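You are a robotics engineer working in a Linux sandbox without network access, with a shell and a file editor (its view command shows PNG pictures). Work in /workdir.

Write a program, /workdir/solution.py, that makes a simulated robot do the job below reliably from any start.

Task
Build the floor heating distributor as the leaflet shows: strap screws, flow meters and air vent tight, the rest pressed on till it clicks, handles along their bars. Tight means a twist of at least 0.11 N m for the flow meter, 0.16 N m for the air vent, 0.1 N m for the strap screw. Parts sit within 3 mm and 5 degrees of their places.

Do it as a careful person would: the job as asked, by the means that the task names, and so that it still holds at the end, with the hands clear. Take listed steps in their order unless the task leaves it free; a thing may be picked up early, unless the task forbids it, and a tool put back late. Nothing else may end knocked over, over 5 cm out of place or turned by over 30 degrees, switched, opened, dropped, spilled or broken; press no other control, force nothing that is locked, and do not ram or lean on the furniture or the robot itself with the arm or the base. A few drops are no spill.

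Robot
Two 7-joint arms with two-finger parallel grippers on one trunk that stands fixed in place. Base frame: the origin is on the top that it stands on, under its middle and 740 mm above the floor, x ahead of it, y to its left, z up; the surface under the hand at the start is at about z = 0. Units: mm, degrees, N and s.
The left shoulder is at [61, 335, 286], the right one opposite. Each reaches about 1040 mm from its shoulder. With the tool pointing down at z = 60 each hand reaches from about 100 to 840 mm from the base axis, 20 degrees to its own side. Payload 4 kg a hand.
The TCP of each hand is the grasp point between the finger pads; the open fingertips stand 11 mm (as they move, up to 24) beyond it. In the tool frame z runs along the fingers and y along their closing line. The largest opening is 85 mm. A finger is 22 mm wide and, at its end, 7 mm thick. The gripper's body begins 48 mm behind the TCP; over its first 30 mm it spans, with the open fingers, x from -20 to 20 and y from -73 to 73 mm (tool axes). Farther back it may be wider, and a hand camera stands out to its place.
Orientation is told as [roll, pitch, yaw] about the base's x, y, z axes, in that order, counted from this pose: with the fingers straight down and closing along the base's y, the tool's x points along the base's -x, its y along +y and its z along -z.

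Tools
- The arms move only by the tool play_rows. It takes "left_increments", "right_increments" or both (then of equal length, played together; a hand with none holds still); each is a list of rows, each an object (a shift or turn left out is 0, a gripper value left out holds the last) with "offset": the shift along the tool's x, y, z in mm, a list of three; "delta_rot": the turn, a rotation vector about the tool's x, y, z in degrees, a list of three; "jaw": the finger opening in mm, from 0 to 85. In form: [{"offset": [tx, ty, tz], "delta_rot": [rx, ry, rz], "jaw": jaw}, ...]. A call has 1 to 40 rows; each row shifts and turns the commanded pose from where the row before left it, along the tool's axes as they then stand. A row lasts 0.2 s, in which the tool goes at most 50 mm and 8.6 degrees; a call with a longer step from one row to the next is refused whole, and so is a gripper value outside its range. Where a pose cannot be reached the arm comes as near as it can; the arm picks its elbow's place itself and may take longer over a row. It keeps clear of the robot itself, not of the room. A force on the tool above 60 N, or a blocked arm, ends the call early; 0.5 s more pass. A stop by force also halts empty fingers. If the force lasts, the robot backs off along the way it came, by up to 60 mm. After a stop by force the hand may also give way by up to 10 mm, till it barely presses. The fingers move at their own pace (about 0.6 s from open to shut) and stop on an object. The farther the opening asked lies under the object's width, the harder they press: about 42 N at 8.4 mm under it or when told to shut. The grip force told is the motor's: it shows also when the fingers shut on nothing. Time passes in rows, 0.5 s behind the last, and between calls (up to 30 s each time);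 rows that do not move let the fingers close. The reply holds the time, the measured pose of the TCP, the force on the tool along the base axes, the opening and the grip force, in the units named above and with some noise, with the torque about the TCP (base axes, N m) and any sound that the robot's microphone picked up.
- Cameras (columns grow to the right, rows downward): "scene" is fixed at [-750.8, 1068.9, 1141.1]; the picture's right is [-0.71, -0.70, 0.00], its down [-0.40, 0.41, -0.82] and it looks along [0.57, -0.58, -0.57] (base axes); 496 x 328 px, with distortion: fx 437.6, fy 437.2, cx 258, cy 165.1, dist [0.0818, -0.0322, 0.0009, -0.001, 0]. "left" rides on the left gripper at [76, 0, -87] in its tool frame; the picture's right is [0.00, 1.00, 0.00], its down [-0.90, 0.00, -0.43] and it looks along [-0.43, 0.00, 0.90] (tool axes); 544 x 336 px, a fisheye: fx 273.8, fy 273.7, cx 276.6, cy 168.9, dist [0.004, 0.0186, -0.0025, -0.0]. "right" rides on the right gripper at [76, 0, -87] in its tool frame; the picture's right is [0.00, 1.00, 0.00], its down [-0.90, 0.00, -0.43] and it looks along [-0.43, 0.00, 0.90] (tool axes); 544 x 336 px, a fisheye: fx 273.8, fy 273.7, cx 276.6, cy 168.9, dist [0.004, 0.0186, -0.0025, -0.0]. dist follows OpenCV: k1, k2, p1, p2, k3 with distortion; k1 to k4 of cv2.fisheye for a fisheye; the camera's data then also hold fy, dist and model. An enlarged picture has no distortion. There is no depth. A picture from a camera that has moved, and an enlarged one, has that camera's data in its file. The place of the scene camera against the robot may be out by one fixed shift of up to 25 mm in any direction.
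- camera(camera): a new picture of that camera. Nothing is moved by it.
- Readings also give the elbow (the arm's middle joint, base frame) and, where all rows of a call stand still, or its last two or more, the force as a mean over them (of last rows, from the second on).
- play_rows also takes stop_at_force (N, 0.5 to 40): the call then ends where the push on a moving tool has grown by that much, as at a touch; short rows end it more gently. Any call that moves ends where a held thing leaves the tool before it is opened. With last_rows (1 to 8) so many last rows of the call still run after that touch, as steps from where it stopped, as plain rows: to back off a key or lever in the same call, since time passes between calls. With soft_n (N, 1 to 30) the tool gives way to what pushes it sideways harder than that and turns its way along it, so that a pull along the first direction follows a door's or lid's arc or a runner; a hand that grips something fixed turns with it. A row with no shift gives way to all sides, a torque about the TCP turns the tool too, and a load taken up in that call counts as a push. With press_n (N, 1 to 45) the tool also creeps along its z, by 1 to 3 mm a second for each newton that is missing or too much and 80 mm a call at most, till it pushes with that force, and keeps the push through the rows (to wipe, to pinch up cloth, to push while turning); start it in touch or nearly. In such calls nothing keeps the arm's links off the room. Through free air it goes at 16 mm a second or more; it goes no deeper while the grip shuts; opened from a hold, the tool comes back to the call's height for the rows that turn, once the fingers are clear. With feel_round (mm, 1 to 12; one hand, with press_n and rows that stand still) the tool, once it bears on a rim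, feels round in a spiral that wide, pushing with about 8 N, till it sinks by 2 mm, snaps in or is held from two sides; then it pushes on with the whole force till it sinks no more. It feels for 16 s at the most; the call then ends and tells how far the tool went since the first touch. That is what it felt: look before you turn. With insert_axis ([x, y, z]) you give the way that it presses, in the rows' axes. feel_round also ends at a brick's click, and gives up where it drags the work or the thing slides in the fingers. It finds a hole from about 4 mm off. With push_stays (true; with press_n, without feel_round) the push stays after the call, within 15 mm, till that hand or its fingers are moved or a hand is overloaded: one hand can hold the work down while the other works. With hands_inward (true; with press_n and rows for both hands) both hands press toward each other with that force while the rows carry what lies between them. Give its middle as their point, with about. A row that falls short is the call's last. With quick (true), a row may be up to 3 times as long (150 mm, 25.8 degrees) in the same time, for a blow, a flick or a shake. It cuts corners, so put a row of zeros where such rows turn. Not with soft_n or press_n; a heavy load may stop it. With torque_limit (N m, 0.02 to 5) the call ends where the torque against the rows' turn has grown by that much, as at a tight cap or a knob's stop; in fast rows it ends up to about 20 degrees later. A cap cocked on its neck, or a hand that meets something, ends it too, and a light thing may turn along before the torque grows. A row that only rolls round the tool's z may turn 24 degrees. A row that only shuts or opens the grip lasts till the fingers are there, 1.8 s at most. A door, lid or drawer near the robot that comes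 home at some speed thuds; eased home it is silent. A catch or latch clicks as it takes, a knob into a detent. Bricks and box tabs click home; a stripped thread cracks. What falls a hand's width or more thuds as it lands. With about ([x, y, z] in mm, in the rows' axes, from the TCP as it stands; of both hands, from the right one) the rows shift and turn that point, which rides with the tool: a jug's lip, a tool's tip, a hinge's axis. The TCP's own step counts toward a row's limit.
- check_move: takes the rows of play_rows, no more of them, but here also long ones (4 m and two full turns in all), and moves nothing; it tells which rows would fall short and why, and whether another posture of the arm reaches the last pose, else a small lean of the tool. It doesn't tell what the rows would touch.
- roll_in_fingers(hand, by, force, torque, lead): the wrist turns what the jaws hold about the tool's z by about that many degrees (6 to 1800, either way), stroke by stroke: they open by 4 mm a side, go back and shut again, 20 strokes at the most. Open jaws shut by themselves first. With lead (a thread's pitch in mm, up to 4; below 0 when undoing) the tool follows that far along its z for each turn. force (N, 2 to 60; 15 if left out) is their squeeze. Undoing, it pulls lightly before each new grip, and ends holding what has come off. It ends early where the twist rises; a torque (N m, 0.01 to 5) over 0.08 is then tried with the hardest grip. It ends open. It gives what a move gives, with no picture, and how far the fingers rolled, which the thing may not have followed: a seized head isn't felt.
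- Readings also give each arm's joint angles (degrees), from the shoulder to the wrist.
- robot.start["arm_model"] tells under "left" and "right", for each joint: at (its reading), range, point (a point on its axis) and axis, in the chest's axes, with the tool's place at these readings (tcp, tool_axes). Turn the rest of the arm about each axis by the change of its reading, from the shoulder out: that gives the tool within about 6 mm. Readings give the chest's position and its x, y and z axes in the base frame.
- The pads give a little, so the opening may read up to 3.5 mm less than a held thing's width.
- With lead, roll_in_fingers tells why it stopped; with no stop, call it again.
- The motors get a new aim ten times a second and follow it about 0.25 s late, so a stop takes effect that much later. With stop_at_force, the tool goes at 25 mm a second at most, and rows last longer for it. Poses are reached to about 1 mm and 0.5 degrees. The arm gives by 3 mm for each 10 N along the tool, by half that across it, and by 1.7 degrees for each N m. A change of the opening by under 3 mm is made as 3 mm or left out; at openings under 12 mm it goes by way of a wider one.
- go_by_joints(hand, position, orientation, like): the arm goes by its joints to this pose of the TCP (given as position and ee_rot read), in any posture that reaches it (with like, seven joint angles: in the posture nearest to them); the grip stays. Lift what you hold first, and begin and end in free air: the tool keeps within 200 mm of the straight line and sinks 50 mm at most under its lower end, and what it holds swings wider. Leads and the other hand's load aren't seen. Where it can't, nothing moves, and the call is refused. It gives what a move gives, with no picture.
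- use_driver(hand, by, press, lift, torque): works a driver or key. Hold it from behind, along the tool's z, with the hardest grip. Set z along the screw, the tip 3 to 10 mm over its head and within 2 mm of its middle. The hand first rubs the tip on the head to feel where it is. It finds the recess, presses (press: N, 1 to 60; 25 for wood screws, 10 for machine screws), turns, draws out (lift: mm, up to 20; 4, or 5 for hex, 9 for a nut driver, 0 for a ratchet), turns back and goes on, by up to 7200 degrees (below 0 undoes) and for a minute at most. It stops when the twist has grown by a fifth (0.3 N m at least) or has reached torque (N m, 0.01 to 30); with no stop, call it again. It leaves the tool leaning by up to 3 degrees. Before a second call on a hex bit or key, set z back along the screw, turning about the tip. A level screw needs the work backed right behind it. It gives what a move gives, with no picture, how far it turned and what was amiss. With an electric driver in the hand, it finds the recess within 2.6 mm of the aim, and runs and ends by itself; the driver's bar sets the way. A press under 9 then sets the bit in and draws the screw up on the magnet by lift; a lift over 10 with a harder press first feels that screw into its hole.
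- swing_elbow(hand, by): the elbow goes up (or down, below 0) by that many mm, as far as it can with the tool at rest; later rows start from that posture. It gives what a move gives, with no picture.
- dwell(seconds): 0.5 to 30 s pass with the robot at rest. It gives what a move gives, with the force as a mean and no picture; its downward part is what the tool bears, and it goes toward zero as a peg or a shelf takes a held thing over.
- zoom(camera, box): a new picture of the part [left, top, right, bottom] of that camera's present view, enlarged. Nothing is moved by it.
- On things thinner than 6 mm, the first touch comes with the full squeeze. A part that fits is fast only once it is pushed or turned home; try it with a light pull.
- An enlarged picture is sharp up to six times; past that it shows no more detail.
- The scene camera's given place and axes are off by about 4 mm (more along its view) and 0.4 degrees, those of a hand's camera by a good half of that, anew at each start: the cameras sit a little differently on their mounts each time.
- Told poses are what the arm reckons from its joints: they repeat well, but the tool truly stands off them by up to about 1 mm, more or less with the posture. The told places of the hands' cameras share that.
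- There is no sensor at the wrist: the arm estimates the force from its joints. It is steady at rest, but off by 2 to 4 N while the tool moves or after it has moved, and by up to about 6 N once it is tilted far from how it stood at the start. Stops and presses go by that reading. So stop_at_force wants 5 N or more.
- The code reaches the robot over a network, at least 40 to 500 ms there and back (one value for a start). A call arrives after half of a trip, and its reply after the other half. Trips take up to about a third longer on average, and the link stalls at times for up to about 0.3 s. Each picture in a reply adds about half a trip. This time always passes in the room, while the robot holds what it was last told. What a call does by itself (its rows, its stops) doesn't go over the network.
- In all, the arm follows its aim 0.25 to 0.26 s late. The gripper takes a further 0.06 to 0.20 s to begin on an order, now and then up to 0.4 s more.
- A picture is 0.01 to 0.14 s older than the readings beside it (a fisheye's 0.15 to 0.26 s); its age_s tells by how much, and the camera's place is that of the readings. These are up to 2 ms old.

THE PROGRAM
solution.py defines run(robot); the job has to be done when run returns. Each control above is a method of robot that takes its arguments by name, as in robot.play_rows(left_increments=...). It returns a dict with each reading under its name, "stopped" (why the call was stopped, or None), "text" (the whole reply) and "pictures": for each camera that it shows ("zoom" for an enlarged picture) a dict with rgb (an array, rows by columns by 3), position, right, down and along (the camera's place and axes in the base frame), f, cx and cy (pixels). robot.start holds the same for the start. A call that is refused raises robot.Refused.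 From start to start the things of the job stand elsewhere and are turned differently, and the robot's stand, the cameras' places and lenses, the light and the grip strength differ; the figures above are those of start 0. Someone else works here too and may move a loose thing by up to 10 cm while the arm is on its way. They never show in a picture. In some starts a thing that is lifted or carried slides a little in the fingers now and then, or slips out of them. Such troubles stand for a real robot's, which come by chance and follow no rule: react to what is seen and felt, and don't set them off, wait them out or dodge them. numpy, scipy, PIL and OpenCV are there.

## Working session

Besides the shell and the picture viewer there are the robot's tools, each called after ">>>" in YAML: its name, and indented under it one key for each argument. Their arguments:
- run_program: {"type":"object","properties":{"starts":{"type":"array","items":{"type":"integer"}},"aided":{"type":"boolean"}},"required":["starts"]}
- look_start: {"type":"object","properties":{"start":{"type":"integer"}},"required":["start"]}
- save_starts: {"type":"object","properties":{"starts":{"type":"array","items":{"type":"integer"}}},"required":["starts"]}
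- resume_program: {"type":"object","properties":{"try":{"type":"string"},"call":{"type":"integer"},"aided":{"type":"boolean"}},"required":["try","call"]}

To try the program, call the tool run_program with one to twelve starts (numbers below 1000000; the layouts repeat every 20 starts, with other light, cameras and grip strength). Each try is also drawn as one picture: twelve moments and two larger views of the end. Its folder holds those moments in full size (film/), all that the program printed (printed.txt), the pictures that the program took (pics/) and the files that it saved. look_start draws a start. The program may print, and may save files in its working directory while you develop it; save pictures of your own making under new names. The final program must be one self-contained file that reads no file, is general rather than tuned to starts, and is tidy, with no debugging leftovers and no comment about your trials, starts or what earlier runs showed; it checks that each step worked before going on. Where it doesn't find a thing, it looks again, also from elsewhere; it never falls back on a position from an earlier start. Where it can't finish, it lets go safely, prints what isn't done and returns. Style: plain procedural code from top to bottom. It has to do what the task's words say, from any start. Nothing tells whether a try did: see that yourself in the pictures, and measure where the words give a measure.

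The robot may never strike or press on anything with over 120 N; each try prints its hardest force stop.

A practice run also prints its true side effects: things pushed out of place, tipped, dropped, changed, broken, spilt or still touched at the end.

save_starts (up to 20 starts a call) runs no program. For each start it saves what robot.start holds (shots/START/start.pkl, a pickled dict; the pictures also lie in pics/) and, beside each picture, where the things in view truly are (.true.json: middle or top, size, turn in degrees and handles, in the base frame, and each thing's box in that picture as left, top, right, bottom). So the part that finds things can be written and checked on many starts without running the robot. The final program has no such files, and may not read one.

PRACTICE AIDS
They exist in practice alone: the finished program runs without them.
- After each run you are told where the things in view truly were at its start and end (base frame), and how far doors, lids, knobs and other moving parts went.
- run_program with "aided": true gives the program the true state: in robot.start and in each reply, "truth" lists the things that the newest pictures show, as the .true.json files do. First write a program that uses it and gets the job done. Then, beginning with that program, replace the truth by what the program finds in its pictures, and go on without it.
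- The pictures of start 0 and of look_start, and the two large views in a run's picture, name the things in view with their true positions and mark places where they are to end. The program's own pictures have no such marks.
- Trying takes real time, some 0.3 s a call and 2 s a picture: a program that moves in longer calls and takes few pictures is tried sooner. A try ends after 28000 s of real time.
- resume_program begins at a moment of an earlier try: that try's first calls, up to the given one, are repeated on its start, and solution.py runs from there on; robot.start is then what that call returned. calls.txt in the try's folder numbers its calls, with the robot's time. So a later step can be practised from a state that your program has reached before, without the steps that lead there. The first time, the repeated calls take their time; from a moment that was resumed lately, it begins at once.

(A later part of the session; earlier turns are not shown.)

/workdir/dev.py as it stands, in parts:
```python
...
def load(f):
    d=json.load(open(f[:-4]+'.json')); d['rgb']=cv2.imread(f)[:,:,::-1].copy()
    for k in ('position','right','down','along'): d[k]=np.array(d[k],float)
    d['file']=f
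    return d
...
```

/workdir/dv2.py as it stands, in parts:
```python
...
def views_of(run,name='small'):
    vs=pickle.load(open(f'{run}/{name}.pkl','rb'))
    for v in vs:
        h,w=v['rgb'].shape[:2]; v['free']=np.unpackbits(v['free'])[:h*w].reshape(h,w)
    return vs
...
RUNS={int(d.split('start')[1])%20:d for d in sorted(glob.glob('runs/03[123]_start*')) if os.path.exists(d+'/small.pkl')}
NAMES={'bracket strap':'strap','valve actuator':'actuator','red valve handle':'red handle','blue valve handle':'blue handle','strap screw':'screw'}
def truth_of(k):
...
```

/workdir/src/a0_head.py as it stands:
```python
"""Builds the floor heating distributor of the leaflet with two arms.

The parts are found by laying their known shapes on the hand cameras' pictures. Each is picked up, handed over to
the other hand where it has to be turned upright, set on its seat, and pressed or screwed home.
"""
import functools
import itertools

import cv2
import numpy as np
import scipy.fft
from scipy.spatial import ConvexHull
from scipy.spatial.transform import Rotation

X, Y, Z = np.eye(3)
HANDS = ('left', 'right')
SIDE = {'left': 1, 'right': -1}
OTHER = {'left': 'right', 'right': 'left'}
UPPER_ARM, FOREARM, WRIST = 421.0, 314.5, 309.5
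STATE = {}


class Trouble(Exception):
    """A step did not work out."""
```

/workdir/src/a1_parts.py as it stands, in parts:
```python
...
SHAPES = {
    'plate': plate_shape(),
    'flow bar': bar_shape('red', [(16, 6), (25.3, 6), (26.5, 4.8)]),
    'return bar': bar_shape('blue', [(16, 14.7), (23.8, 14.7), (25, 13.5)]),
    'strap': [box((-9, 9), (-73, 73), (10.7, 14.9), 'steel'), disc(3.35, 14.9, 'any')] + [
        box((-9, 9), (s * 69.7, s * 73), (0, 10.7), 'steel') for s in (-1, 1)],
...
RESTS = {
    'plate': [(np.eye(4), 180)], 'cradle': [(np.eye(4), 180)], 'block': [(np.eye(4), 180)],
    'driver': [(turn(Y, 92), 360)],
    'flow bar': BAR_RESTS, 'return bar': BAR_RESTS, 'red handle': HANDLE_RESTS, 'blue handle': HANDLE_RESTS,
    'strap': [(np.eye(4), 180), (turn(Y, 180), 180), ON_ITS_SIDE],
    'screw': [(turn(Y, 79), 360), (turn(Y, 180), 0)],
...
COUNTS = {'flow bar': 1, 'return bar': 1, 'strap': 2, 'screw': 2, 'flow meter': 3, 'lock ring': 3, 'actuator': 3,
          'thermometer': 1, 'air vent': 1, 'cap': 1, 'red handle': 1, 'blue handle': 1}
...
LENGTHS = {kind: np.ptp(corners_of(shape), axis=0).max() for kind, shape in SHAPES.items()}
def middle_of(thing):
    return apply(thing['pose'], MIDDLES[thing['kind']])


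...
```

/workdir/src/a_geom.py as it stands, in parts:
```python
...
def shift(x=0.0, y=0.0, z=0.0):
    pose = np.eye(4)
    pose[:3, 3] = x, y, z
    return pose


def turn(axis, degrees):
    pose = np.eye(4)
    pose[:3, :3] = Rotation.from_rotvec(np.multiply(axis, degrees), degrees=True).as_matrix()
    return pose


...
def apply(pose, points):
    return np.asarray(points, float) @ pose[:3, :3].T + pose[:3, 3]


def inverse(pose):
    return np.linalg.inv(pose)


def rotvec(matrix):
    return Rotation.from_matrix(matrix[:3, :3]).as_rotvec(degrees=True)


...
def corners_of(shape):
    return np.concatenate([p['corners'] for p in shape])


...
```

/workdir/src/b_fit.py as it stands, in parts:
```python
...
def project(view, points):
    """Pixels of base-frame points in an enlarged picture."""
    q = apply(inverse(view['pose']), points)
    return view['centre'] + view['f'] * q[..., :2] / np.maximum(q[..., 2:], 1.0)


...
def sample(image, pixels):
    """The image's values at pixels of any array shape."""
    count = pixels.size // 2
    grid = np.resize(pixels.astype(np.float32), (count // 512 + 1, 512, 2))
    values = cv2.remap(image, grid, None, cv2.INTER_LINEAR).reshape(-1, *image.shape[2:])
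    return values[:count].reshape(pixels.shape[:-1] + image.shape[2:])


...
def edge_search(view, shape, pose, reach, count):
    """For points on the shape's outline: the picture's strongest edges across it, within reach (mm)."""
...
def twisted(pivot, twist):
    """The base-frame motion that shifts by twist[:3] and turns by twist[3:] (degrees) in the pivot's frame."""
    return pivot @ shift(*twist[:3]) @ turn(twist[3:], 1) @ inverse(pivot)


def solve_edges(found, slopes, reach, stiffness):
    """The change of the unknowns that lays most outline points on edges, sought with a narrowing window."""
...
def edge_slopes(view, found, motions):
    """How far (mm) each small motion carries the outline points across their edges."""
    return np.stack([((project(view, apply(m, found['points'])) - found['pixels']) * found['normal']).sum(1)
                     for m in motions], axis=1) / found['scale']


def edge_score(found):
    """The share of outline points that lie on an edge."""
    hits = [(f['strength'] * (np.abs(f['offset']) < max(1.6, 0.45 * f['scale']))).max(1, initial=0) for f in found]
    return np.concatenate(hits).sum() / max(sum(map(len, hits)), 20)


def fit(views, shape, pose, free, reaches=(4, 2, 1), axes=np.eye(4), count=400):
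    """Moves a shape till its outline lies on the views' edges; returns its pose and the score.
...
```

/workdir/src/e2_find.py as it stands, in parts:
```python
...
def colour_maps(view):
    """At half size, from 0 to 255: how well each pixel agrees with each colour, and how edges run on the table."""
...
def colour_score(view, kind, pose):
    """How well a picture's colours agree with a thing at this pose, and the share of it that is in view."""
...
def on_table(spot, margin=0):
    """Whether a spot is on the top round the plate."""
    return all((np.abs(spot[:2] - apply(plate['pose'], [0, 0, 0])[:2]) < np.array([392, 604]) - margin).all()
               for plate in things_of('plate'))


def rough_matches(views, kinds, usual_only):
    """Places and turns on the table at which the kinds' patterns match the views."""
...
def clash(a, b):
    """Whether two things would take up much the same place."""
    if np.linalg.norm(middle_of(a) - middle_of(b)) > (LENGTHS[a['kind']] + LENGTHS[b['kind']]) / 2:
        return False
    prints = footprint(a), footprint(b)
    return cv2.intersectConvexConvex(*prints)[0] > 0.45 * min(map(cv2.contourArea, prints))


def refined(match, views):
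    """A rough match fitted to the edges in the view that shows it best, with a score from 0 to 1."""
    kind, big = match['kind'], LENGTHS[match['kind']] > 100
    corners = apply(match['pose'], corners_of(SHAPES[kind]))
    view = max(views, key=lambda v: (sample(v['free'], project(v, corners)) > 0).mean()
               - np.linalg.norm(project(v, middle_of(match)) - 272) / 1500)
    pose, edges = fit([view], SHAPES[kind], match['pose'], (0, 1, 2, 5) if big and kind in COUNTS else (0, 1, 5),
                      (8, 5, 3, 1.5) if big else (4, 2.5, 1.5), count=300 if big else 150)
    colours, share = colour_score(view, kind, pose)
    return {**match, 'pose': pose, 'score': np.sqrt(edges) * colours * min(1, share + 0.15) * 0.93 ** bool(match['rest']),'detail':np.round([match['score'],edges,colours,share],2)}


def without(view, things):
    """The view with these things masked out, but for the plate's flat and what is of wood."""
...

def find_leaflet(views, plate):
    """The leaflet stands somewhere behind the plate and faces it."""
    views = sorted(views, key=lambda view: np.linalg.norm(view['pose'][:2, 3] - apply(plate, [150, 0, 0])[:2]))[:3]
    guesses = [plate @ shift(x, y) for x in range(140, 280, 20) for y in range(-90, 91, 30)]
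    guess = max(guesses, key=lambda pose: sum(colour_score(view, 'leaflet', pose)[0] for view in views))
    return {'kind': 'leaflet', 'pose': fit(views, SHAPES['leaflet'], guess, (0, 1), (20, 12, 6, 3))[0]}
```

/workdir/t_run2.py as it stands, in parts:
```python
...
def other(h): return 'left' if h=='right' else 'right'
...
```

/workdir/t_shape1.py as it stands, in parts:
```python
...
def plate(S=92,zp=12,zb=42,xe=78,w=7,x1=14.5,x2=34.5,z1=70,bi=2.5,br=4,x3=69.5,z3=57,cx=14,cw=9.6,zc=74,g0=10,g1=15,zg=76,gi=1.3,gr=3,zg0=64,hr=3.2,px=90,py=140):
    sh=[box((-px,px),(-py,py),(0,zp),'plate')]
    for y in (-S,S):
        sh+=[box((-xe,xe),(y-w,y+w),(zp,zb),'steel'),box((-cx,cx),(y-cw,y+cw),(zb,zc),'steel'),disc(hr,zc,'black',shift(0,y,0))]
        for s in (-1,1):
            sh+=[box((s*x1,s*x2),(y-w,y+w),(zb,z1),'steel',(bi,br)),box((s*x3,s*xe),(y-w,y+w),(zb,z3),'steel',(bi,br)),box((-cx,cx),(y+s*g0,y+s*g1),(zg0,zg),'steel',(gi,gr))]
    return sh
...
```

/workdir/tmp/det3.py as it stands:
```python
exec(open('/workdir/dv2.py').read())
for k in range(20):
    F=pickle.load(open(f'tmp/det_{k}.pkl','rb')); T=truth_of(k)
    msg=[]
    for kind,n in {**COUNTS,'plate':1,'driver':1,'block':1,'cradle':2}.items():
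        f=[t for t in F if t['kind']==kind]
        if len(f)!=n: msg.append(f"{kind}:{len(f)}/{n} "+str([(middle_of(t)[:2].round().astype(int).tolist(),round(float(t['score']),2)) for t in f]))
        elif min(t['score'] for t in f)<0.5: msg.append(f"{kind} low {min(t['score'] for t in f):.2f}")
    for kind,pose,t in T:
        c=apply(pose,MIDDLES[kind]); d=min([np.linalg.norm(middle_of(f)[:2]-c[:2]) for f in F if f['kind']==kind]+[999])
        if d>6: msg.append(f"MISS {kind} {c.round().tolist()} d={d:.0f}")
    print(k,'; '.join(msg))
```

View /workdir/tmp/a.png

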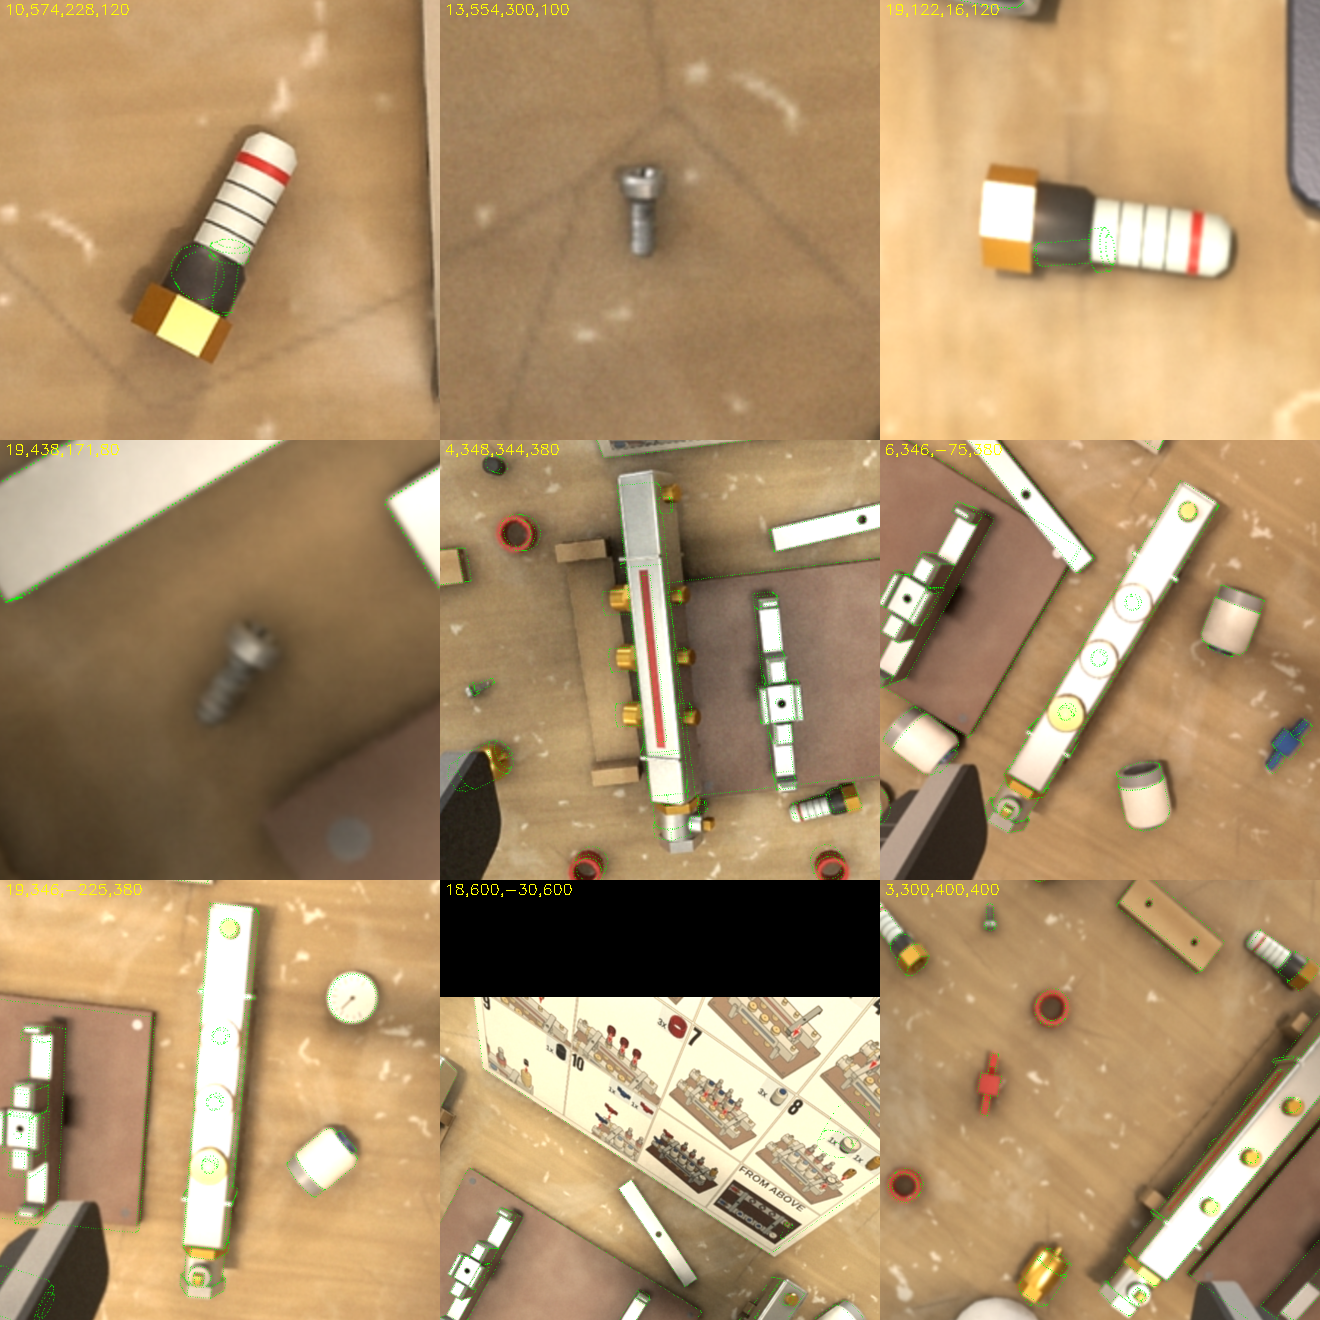

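```bash
cd /workdir; cat > tmp/dbg.py <<'E'
exec(open('/workdir/dv2.py').read())
for k,kinds,P in ((10,['flow meter'],(574,228)),(19,['flow meter'],(122,16)),(13,['screw'],(554,300)),(19,['screw'],(438,171)),(8,['lock ring'],(74,50)),(3,['air vent'],(141,340))):
    S=views_of(RUNS[k]); F=pickle.load(open(f'tmp/det_{k}.pkl','rb')); STATE['things']=F
    known=[f for f in F if f['kind'] in ('plate','leaflet','flow bar','return bar','driver','strap','cradle') or (kinds==['screw'] and f['kind'] not in('screw','cap'))]
    V=[without(v,known) for v in S]
    M=rough_matches(V,kinds,True)
    print(k,kinds,[(middle_of(m)[:2].round().astype(int).tolist(),round(float(m['score']),2)) for m in M])
    for m in M:
        if np.linalg.norm(middle_of(m)[:2]-P)<25: r=refined(m,V); print('   ',middle_of(r).round(),r['detail'])
E
python tmp/dbg.py
```

```text
10 ['flow meter'] [([252, 532], 0.7), ([210, 418], 0.67), ([570, 228], 0.66)]
    [568. 228.  10.] [0.66 0.73 0.83 1.  ]
19 ['flow meter'] [([360, 522], 0.68), ([382, 428], 0.56), ([120, 20], 0.52)]
    [120.  19.  10.] [0.52 0.66 0.73 0.81]
13 ['screw'] [([400, 432], 0.71), ([555, 304], 0.7), ([567, -248], 0.57), ([574, -246], 0.56), ([654, -231], 0.55), ([542, 172], 0.55), ([646, -232], 0.55), ([638, -240], 0.53), ([630, -236], 0.52), ([339, 398], 0.51), ([342, 404], 0.5)]
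    [556. 306.   5.] [0.7  0.25 0.63 1.  ]
19 ['screw'] [([254, 328], 0.65), ([434, 172], 0.61), ([568, -192], 0.57), ([130, 21], 0.56), ([548, -198], 0.55), ([657, -183], 0.53), ([502, 410], 0.53), ([603, -171], 0.52), ([603, -177], 0.52), ([657, -192], 0.51), ([-33, -214], 0.48), ([603, -192], 0.47)]
    [435. 172.   5.] [0.61 0.22 0.73 1.  ]
8 ['lock ring'] [([583, 194], 1.02), ([437, 5], 0.94), ([73, 51], 0.57)]
    [74. 50.  8.] [0.57 0.87 0.93 0.29]
3 ['air vent'] [([147, 336], 0.66)]
    [149. 338.  16.] [0.66 0.31 0.79 1.  ]
```

```bash
cd /workdir; for f in 7 8 9 10 11 12 13; do echo "# e$f"; sed -n '/def run/,$p' tmp/e$f.py; done | cut -c1-260; grep -h "roll\|heard" runs/02[5-9]*/printed.txt | cut -c1-330 | head -20
```

```text
# e7
def run(robot):
    plate=start0(robot); h='right'
    grasp=shift(0.3,0,38.9)@turn(X,180)
    at=apply(plate,[0.3,-92,79.8])
    g=upright(h,grasp,at,180); must(jump(h,shift(0,0,100)@g)); line(h,shift(0,0,30)@g,settle=3)
    v=snap(h,at,110); seat=shift(*(at-[0,0,14.9]))@turn(Z,90)
    now,s=fit([v],SHAPES['strap'],seat,(0,1),(2,1,1)); print('strap',pp(now),s); draw('hover',v,[(SHAPES['strap'],now),(SHAPES['screw'],told(h)@grasp)])
    at=apply(now,[0,0,14.9]); g=upright(h,grasp,at,180)
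    line(h,shift(0,0,3)@g,settle=3); print(togo(h,g)); zoom_at(h,at,50)
    line(h,shift(0,0,-10)@g,step=2,stop_at_force=5); sh('down',h); print(togo(h,g)); zoom_at(h,at,50)
    if togo(h,g)[2]>-2:
        r=stay(h,3,press_n=6,feel_round=3); sh('feel',h); STATE['aim'][h]=told(h); print(togo(h,g)); zoom_at(h,at,50)
    press(h,6); sh('press',h); print(togo(h,g))
    roll(h,by=1080,force=15,lead=1.0,torque=0.05); print(togo(h,g)); zoom_at(h,at,50)
    roll(h,by=1080,force=15,lead=1.0,torque=0.05); print(togo(h,g)); zoom_at(h,at,50)
# e8
def run(robot):
    plate=start0(robot); h='right'; xy=(319.8,-132.5)
    line(h,shift(0,0,1.8)@told(h)); grip(h,22); must(jump(h,T(*xy,150,-130))); sh('q',h); print(joints_of(h))
    for k in range(7):
        z=touch(h,xy,96,-130,17)
        grip(h,22); line(h,T(*xy,max(z-4.5,80.6)+24.2,-130),settle=2); grip(h,0); sh('grip',h)
        for j in range(2):
            spin(h,90,2,step=12,torque_limit=0.15); sh('spin',h)
        grip(h,22); print(joints_of(h))
# e9
def run(robot):
    plate=start0(robot); h='right'; xy=(319.9,-132.3)
    line(h,shift(0,0,20)@told(h)); must(jump(h,T(*xy,150,-130))); line(h,T(*xy,80.8+24.2,-130),settle=2); sh('at',h); zoom_at(h,[*xy,84],40)
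    for k in range(4):
        roll(h,by=1080,force=30,lead=0.05,torque=0.15); zoom_at(h,[*xy,84],40); print(joints_of(h))
        if 'stopped' in extra(): break
    a=told(h); yaw=heading(-a[:3,0]); touch(h,xy,92,yaw)
# e10
def run(robot):
    plate=start0(robot); h='right'; xy=(319.9,-132.2)
    line(h,shift(0,0,20)@told(h)); must(jump(h,T(*xy,150,-130))); grip(h,20); line(h,T(*xy,80.6+24.2,-130),settle=2); sh('at',h); zoom_at(h,[*xy,84],30)
    curve(h,[5]*6+[-5]*6+[5]*2)
    zoom_at(h,[*xy,84],30)
    grip(h,0); sh('grip',h)
    curve(h,[2]*8+[10]*6); zoom_at(h,[*xy,84],30)
    grip(h,20); curve(h,[5]*4)
    for t in (0.15,0.25,0.5):
        roll(h,by=200,force=30,lead=0.05,torque=t);  zoom_at(h,[*xy,84],30)
# e11
def run(robot):
    plate=start0(robot); h='right'; sync(h); park(h)
    flow=plate@shift(52.5,0,59.5)@turn(Z,-90)
    m=lying(315,339,10,84,96,61)
    grasp=pick('left','flow meter',m,side_grasp(m,8,2,23.8),45,size=110)
    grasp=handover('left','flow meter',grasp,30+24.2,32,size=110)
    print(grasp.round(2)); grasp=shift(0,0,54.2)@turn(X,180)
    at=apply(flow,[0,0,16])
    g=seat_on(h,'flow meter',grasp,at,180,10.5,'flow bar',flow,'meter')
    press(h,6); sh('press',h); print(togo(h,g))
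    for k in range(4):
        roll(h,by=1800,force=25,lead=0.05,torque=0.165); print(togo(h,g))
        if 'stopped' in extra(): break
    touch(h,at[:2],146,heading(-told(h)[:3,0]),16)
    sync(h); park(h)
    h='left'; ring=shift(444,500,0)
    grasp=pick(h,'lock ring',ring,T(0,0,2+23.7,180),48,free=(0,1),size=70)
    at=at+[0,0,12.2]
    g=seat_on(h,'lock ring',grasp,at,90,49,'flow meter',shift(*(at-[0,0,12.2])),'ring')
    for n in (5,10,15,20,30):
        press(h,n,8); sh('press %d'%n,h); print('left to go',togo(h,g))
    a=told(h); line(h,a,settle=2); sh('relax',h); line(h,shift(0,0,2.5)@a,step=1); dwell(); sh('pull',h); print(togo(h,g)); line(h,a); grip(h,40); rise(h); sync(h)
# e12
def run(robot):
    plate=start0(robot); h='left'
    print(joints_of('left'),joints_of('right'),told('right')[:3,3])
    A=frame([330,20,300],[0,-1,-1],[1,0,0]); q1=next(postures(h,A)); q0=joints_of(h)
    try: by_joints(h,A,q1); print('direct ok')
    except robot.Refused as e: print('direct',e)
    for s in (0.25,0.5,0.75,1):
        q=q0+(q1-q0)*s; p=arm_pose(h,q)[0] if s<1 else A
        try: by_joints(h,p,q); print(s,'ok',STATE['reading']['time'],joints_of(h),q.round())
        except robot.Refused as e: print(s,e,q.round())
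# e13
def run(robot):
    plate=start0(robot); sync('left'); park('left')
    flow=plate@shift(52.5,0,59.5)@turn(Z,-90); ret=plate@shift(-50.8,0.5,59.5)@turn(Z,-90)
    m=lying(433,-357,20,13,90,52); 
    m=lying(314,-391,20,-123,90,52)
    grasp=pick('right','actuator',m,side_grasp(m,13,7.3,22.7),60,size=110)
    grasp=handover('right','actuator',grasp,28+22.7,54,size=110)
    print(grasp.round(2)); grasp=shift(0,0,50.7)@turn(X,180); h='left'
    at=apply(ret,[0,0,16])
    g=seat_on(h,'actuator',grasp,at,90,9,'return bar',ret,'act'); push(h,g)
    grip(h,52); rise(h,180); touch(h,at[:2],140,90,18); rise(h); sync(h); park(h)
    h='right'
    grasp=pick(h,'thermometer',shift(466,-437.5,0),T(0,0,12+22.8,180),56,free=(0,1),size=80)
    at=apply(ret,[128,0,16])
    g=seat_on(h,'thermometer',grasp,at,90,10,'return bar',ret,'thermo'); push(h,g)
    grip(h,52); rise(h,180); touch(h,at[:2],112,90,16); rise(h); sync(h)
    hd=shift(235,-347,0)@turn(Z,152)
    grasp=pick(h,'blue handle',hd,T(0,0,2+24.2,0),36,size=90)
    at=apply(ret,[-142,0,25])
    g=seat_on(h,'blue handle',grasp,at,90,8,'return bar',ret,'handle'); push(h,g)
    grip(h,32); rise(h,180); touch(h,at[:2],110,0,16); rise(h); sync(h); park(h)
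    m=lying(386,408,16,-31,90,53)
    grasp=pick('left','air vent',m,side_grasp(m,12,4,23.4),52,size=110)
    grasp=handover('left','air vent',grasp,27+23.4,46,size=110)
    print(grasp.round(2)); grasp=shift(0,0,50.4)@turn(X,180); h='right'
    at=apply(flow,[128,0,16])
    g=seat_on(h,'air vent',grasp,at,180,10,'flow bar',flow,'vent')
    press(h,6); sh('press',h); print(togo(h,g))
    for k in range(4):
        roll(h,by=1800,force=25,lead=0.05,torque=0.24); print(togo(h,g))
        if 'stopped' in extra(): break
    touch(h,at[:2],140,heading(-told(h)[:3,0]),16); rise(h); sync(h)
roll 887.0 [371.3, -40.2, 132.1] [0.1, 0.1, 9.5] F [0.7, -1.0, -0.5] T [0.11, 0.05, 0.07] w 22.3 0.0 fingers rolled: 890.0 | strokes: 6
roll 921.5 [371.4, -40.3, 131.7] [-0.2, -0.3, -175.8] F [0.3, -0.3, 0.4] T [0.05, 0.12, 0.18] w 22.3 0.1 fingers rolled: 181.0 | strokes: 4 | stopped: the twist at the wrist rose to the torque asked for
press 30 974.0 [371.1, -42.1, 110.8] [-0.3, 0.6, 89.9] F [-7.7, 8.2, 27.3] T [0.16, 0.12, 0.11] w 28.8 41.2 heard: snap
press 20 [ 0.4 -0.2 -0.5] [-3.6, 5.6, 18.7] heard: snap
press 25 [0.7 0.2 0. ] [-2.5, -6.9, 24.2] heard: snap
roll 1328.4 [371.5, -168.4, 129.4] [0.5, 0.0, -19.7] F [-0.2, 0.2, -0.7] T [-0.09, 0.02, 0.34] w 47.5 0.0 fingers rolled: 920.0 | strokes: 6
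roll 1355.4 [371.5, -168.4, 129.0] [-0.2, -0.5, 65.6] F [1.8, 1.2, -0.6] T [-0.14, 0.36, 0.15] w 47.5 0.1 fingers rolled: 143.0 | strokes: 3 | stopped: the twist at the wrist rose to the torque asked for
```

```bash
cd /workdir; python - <<'E'
s=open('src/e2_find.py').read()
a=s.index('def refined'); b=s.index('def find_leaflet')
new='''def best_views(views, thing, count):
    """The views that show most of a thing, nearest to their middle."""
    corners = apply(thing['pose'], corners_of(SHAPES[thing['kind']]))
    merits = [(sample(view['free'], project(view, corners)) > 0).mean()
              - np.linalg.norm(project(view, middle_of(thing)) - 272) / 1500 for view in views]
    return [views[k] for k in np.argsort(merits)[::-1][:count] if merits[k] > max(merits) - 0.3]


def likeness(views, kind, pose, edges):
    """From 0 to 1: how surely the views show this thing at this pose, given the score of its edges."""
    colours, shares = np.transpose([colour_score(view, kind, pose) for view in views])
    return edges ** 0.35 * (colours @ shares) / (shares.sum() + 1e-9) * min(1, shares.max() + 0.3)


def refined(match, views):
    """A rough match fitted to the edges in the views that show it best."""
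    kind, big = match['kind'], LENGTHS[match['kind']] > 100
    views = best_views(views, match, 4 if 'bar' in kind else 2)
    pose, edges = fit(views[:2], SHAPES[kind], match['pose'], range(6) if 'bar' in kind else (0, 1, 5),
                      (8, 5, 3, 1.5) if big else (4, 2.5, 1.5), count=300 if big else 150)
    return {'kind': kind, 'pose': pose, 'score': likeness(views, kind, pose, edges) * 0.93 ** bool(match['rest'])}


def without(view, things):
    """The view with these things masked out, but for the plate's flat and what is of wood."""
    free = view['free'].copy()
    for thing in things:
        for p in SHAPES[thing['kind']]:
            corners = apply(thing['pose'], p['corners'])
            if p['colour'] not in ('plate', 'wood') and apply(inverse(view['pose']), corners)[:, 2].min() > 5:
                hull = cv2.convexHull(project(view, corners).round().astype(np.int32))
                cv2.fillConvexPoly(free, hull, 0)
                cv2.polylines(free, [hull], True, 0, 30 if thing['kind'] == 'leaflet' else 3)
    colour_maps(view)
    return {**view, 'free': free}


def identify(views, wanted, known=(), usual_only=False, least=0.45):
    """Up to the wanted number of each kind of thing that the views show besides the known ones."""
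    views, found = [without(view, known) for view in views], []
    matches = rough_matches(views, list(wanted), usual_only)
    for _ in range(sum(wanted.values()) + 8):
        sure = [thing['kind'] for thing in found if thing['score'] > 0.68]
        first = next((m for m in matches if sure.count(m['kind']) < wanted[m['kind']]), None)
        if first is None:
            break
        rivals = [m for m in matches if m['score'] > first['score'] - 0.2 and clash(m, first)]
        tries = rivals[:4] + [{**m, 'pose': shift(*middle_of(m)) @ turn(Z, 180) @ shift(*-middle_of(m)) @ m['pose']}
                              for m in rivals[:2] if RESTS[m['kind']][m['rest']][1] == 360]
        best = max((refined(m, views) for m in tries), key=lambda thing: thing['score'])
        matches = [m for m in matches if not any(m is r for r in rivals) and not (best['score'] > 0.55 and clash(m, best))]
        found.append(best)
    kept = []
    for thing in sorted(found, key=lambda t: -t['score']):
        if (thing['score'] > least and not any(clash(thing, other) for other in kept)
                and sum(other['kind'] == thing['kind'] for other in kept) < wanted[thing['kind']]):
            kept.append(thing)
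    return kept


def calibrate(hand, views, plate):
    """Finds how a camera sits on its mount, and the plate, so that the plate's edges agree in all its views."""
    for reach in (5, 3, 2, 1.2, 0.8):
        for view in views:
            view['pose'] = view['told'] @ STATE['mount'][hand]
        found = [edge_search(view, SHAPES['plate'], plate['pose'], reach, 900) for view in views]
        slides = [twisted(plate['pose'], 0.1 * np.eye(6)[k]) for k in (0, 1, 5)]
        slopes = [10 * edge_slopes(view, f, slides + [twisted(view['pose'], -0.1 * step) for step in np.eye(6)])
                  for view, f in zip(views, found)]
        change = solve_edges(found, slopes, reach, np.r_[0.1, 0.1, 0.1, 1, 1, 1, 20, 20, 20])
        plate['pose'] = plate['pose'] @ shift(*change[:2]) @ turn(Z, change[2])
        STATE['mount'][hand] = STATE['mount'][hand] @ twisted(np.eye(4), change[3:])
    return edge_score(found)


'''
s=s[:a]+new+s[b:]
open('src/e2_find.py','w').write(s)
E
cat > tmp/det1.py <<'E'
exec(open('/workdir/dv2.py').read())
cv2.setNumThreads(1)
def show(k,fs): print(k,' '.join(f"{f['kind']}{middle_of(f).round().astype(int).tolist()}:{f.get('score',0):.2f}".replace(', ',',') for f in fs),flush=True)
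for k in map(int,sys.argv[1:]):
    t=time.time(); W=views_of(RUNS[k],'wide'); S=views_of(RUNS[k]); T=[]
    STATE['things']=[]; STATE['mount']={h:np.eye(4) for h in HANDS}
    f=identify(W,{'plate':1},least=0.3); T.append(time.time()-t); plate=f[0]
    if plate['pose'][0,0]<0: plate['pose']=plate['pose']@turn(Z,180)
    for h in HANDS:
        vs=[v for v in S+W if v['hand']==h and (sample(v['free'],project(v,apply(plate['pose'],corners_of(SHAPES['plate']))))>0).mean()>0.25]
        sc=calibrate(h,vs,plate); m=STATE['mount'][h]; print(h,len(vs),m[:3,3].round(2),rotvec(m).round(2),round(sc,2),plate['pose'][:3,3].round(1))
    for v in S+W: v['pose']=v['told']@STATE['mount'][v['hand']]
    STATE['things']=[plate]; known=[plate,find_leaflet(W,plate['pose'])]; T.append(time.time()-t)
    C=lambda *ks:{q:COUNTS.get(q,1) for q in ks}
    for views,w,usual,least in ((W,C('flow bar','return bar','driver'),False,0.4),(W,{'cradle':2},True,0.66),(S,C('strap'),True,0.4),(S,C('flow meter','actuator','air vent','thermometer','red handle','blue handle','lock ring','block'),True,0.4),(S,C('screw','cap'),True,0.3)):
        f=identify(views,w,known,usual,least); T.append(time.time()-t); known+=f
    pickle.dump(known,open(f'tmp/det_{k}.pkl','wb')); pickle.dump(STATE['mount'],open(f'tmp/mount_{k}.pkl','wb')); show(k,known); print(np.round(T,1))
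E
sed -i 's/<0.5: msg/<0.56: msg/' tmp/det3.py
export OMP_NUM_THREADS=1 OPENBLAS_NUM_THREADS=1; (python tmp/det1.py 0 1 2 3 4 5 6 7 8 9 > tmp/d_a.txt &  python tmp/det1.py 10 11 12 13 14 15 16 17 18 19 > tmp/d_b.txt; wait); head -8 tmp/d_a.txt; python tmp/det3.py
```

```text
left 6 [4.31 0.38 2.47] [0.01 0.01 0.12] 0.54 [318.6 -42.    0. ]
right 5 [ 0.18 -2.3  -1.9 ] [-0.07 -0.12 -0.1 ] 0.53 [319.6 -39.4   0. ]
0 plate[320,-39,40]:0.55 leaflet[594,-17,133]:0.00 driver[375,-531,14]:0.70 flow bar[172,98,32]:0.68 return bar[346,-272,42]:0.65 cradle[355,193,14]:0.81 strap[427,116,7]:0.95 strap[482,-114,7]:0.94 block[450,342,8]:0.94 actuator[286,-467,20]:0.87 actuator[433,-357,20]:0.87 actuator[314,-391,20]:0.83 red handle[553,413,10]:0.83 flow meter[315,337,10]:0.79 flow meter[241,282,10]:0.78 flow meter[284,420,10]:0.78 lock ring[446,497,8]:0.77 air vent[389,412,16]:0.76 lock ring[306,519,8]:0.74 thermometer[464,-438,13]:0.74 lock ring[511,241,8]:0.73 blue handle[235,-347,10]:0.73 cap[189,325,7]:0.73 screw[210,391,5]:0.61 screw[483,303,5]:0.55
[ 1.   1.9  5.3  5.7  7.3 10.6 11.8]
left 9 [-0.07  1.4  -1.53] [ 0.16  0.09 -0.06] 0.55 [320.  160.5   0. ]
right 2 [-0.2  -0.37  1.23] [ 0.29 -0.16  0.01] 0.54 [319.7 163.5   0. ]
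1 plate[320,164,40]:0.49 leaflet[599,161,133]:0.00 driver[452,-281,14]:0.73 flow bar[345,396,40]:0.66 return bar[311,-4,35]:0.64 cradle[355,-71,14]:0.77 strap[475,73,7]:0.95 strap[489,235,7]:0.94 block[450,546,8]:0.90 actuator[367,-179,20]:0.85 actuator[235,-372,20]:0.85 red handle[648,473,10]:0.83 actuator[157,144,20]:0.82 blue handle[271,-265,10]:0.82 air vent[450,475,16]:0.79 flow meter[352,565,10]:0.76 lock ring[242,621,8]:0.76 lock ring[170,590,8]:0.75 lock ring[321,631,8]:0.73 flow meter[439,336,10]:0.71 thermometer[79,-190,13]:0.67 flow meter[126,410,10]:0.65 cap[319,681,7]:0.74 screw[238,516,5]:0.58 screw[348,343,5]:0.50
[ 0.7  1.5  4.8  5.2  6.6  9.8 10.8]
0 screw low 0.55; plate low 0.55; cradle:1/2 [([355, 193], 0.81)]
1 screw low 0.50; plate low 0.49; cradle:1/2 [([355, -71], 0.77)]
2 screw low 0.52; cradle:1/2 [([355, 294], 0.82)]
3 screw low 0.50; air vent low 0.42; cradle:1/2 [([310, 252], 0.66)]; MISS screw [532.0, 418.0, 4.0] d=227
4 
5 screw low 0.53; lock ring low 0.55; plate low 0.43; cradle:1/2 [([327, 52], 0.68)]
6 screw low 0.50; cradle:1/2 [([355, 395], 0.82)]
7 screw low 0.45; lock ring low 0.49; plate low 0.54; MISS flow meter [298.0, 273.0, 10.0] d=7; MISS lock ring [210.0, 23.0, 8.0] d=7; MISS lock ring [126.0, -20.0, 8.0] d=6
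8 flow bar low 0.48; screw low 0.39; lock ring low 0.46; plate low 0.55; cradle:1/2 [([355, 89], 0.82)]; MISS flow bar [203.0, -60.0, 36.0] d=6; MISS return bar [346.0, -375.0, 42.0] d=8; MISS strap [489.0, -46.0, 8.0] d=205; MISS strap [470.0, -259.0, 8.0] d=11; MISS flow meter [424.0, 60.0, 10.0] d=7; MISS flow meter [352.0, 192.0, 10.0] d=7; MISS lock ring [438.0, 4.0, 8.0] d=12; MISS lock ring [582.0, 195.0, 8.0] d=7; MISS lock ring [74.0, 52.0, 8.0] d=7; MISS actuator [265.0, -469.0, 20.0] d=10; MISS actuator [186.0, -446.0, 20.0] d=9; MISS actuator [556.0, -517.0, 20.0] d=8; MISS blue handle [467.0, -520.0, 11.0] d=9
9 screw low 0.52; plate low 0.51; cradle:1/2 [([316, 52], 0.69)]; MISS flow bar [346.0, 95.0, 42.0] d=7; MISS flow meter [349.0, 328.0, 10.0] d=6; MISS flow meter [323.0, 207.0, 10.0] d=6; MISS screw [519.0, 226.0, 4.0] d=7
10 screw low 0.53; cradle:1/2 [([328, -232], 0.7)]
11 screw low 0.42; cradle:0/2 []; MISS flow bar [346.0, 95.0, 42.0] d=7; MISS strap [488.0, -55.0, 8.0] d=7; MISS flow meter [292.0, 207.0, 10.0] d=6; MISS flow meter [540.0, 319.0, 10.0] d=7; MISS red handle [182.0, 351.0, 11.0] d=6
12 screw low 0.44; cap low 0.31; plate low 0.50; cradle:0/2 []; MISS flow meter [586.0, 186.0, 10.0] d=6; MISS flow meter [255.0, 327.0, 10.0] d=6; MISS lock ring [517.0, 238.0, 8.0] d=7; MISS screw [598.0, 139.0, 4.0] d=8
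13 screw low 0.48
14 screw low 0.46; cradle:0/2 []
15 screw low 0.53; plate low 0.55; cradle:0/2 []
16 screw low 0.52; cradle:0/2 []; MISS screw [673.0, 340.0, 4.0] d=310
17 cradle:0/2 []
18 screw low 0.44; cradle:1/2 [([318, -233], 0.68)]
19 screw low 0.51; cradle:0/2 []
```

```bash
cd /workdir; sed -i 's/^    for h in HANDS:$/    for h in []:/' tmp/det1.py
export OMP_NUM_THREADS=1 OPENBLAS_NUM_THREADS=1; (python tmp/det1.py 0 1 2 3 4 5 6 7 8 9 > tmp/d_a.txt &  python tmp/det1.py 10 11 12 13 14 15 16 17 18 19 > tmp/d_b.txt; wait);  python tmp/det3.py
```

```text
0 screw low 0.44; cap low 0.52; plate low 0.55; cradle:1/2 [([357, 197], 0.81)]
1 screw low 0.49; plate low 0.49; cradle:1/2 [([355, -74], 0.77)]
2 screw low 0.52; cradle:1/2 [([352, 296], 0.82)]
3 screw low 0.50; air vent low 0.54
4 screw low 0.49
5 plate low 0.43; cradle:0/2 []
6 screw low 0.46; flow meter low 0.47; cradle:1/2 [([358, 396], 0.82)]
7 screw low 0.40; lock ring low 0.52; plate low 0.54
8 screw low 0.53; lock ring low 0.52; plate low 0.55
9 screw low 0.40; plate low 0.51; cradle:0/2 []
10 screw low 0.39; flow meter low 0.52; cap low 0.56; cradle:1/2 [([327, -234], 0.7)]; MISS lock ring [148.0, 157.0, 8.0] d=7
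11 screw low 0.54; cradle:1/2 [([342, -331], 0.66)]
12 screw low 0.54; flow meter low 0.52; plate low 0.50; cradle:1/2 [([323, 50], 0.67)]
13 screw low 0.49; red handle low 0.52
14 screw low 0.48; cradle:0/2 []; MISS strap [480.0, -48.0, 8.0] d=198; MISS actuator [389.0, -448.0, 20.0] d=6; MISS actuator [90.0, -512.0, 20.0] d=6
15 screw low 0.54; plate low 0.55; cradle:0/2 []
16 cradle:0/2 []
17 screw low 0.51; cradle:0/2 []
18 screw low 0.46; cradle:1/2 [([316, -236], 0.67)]
19 screw low 0.42; flow meter low 0.47; cap low 0.52; cradle:0/2 []
```

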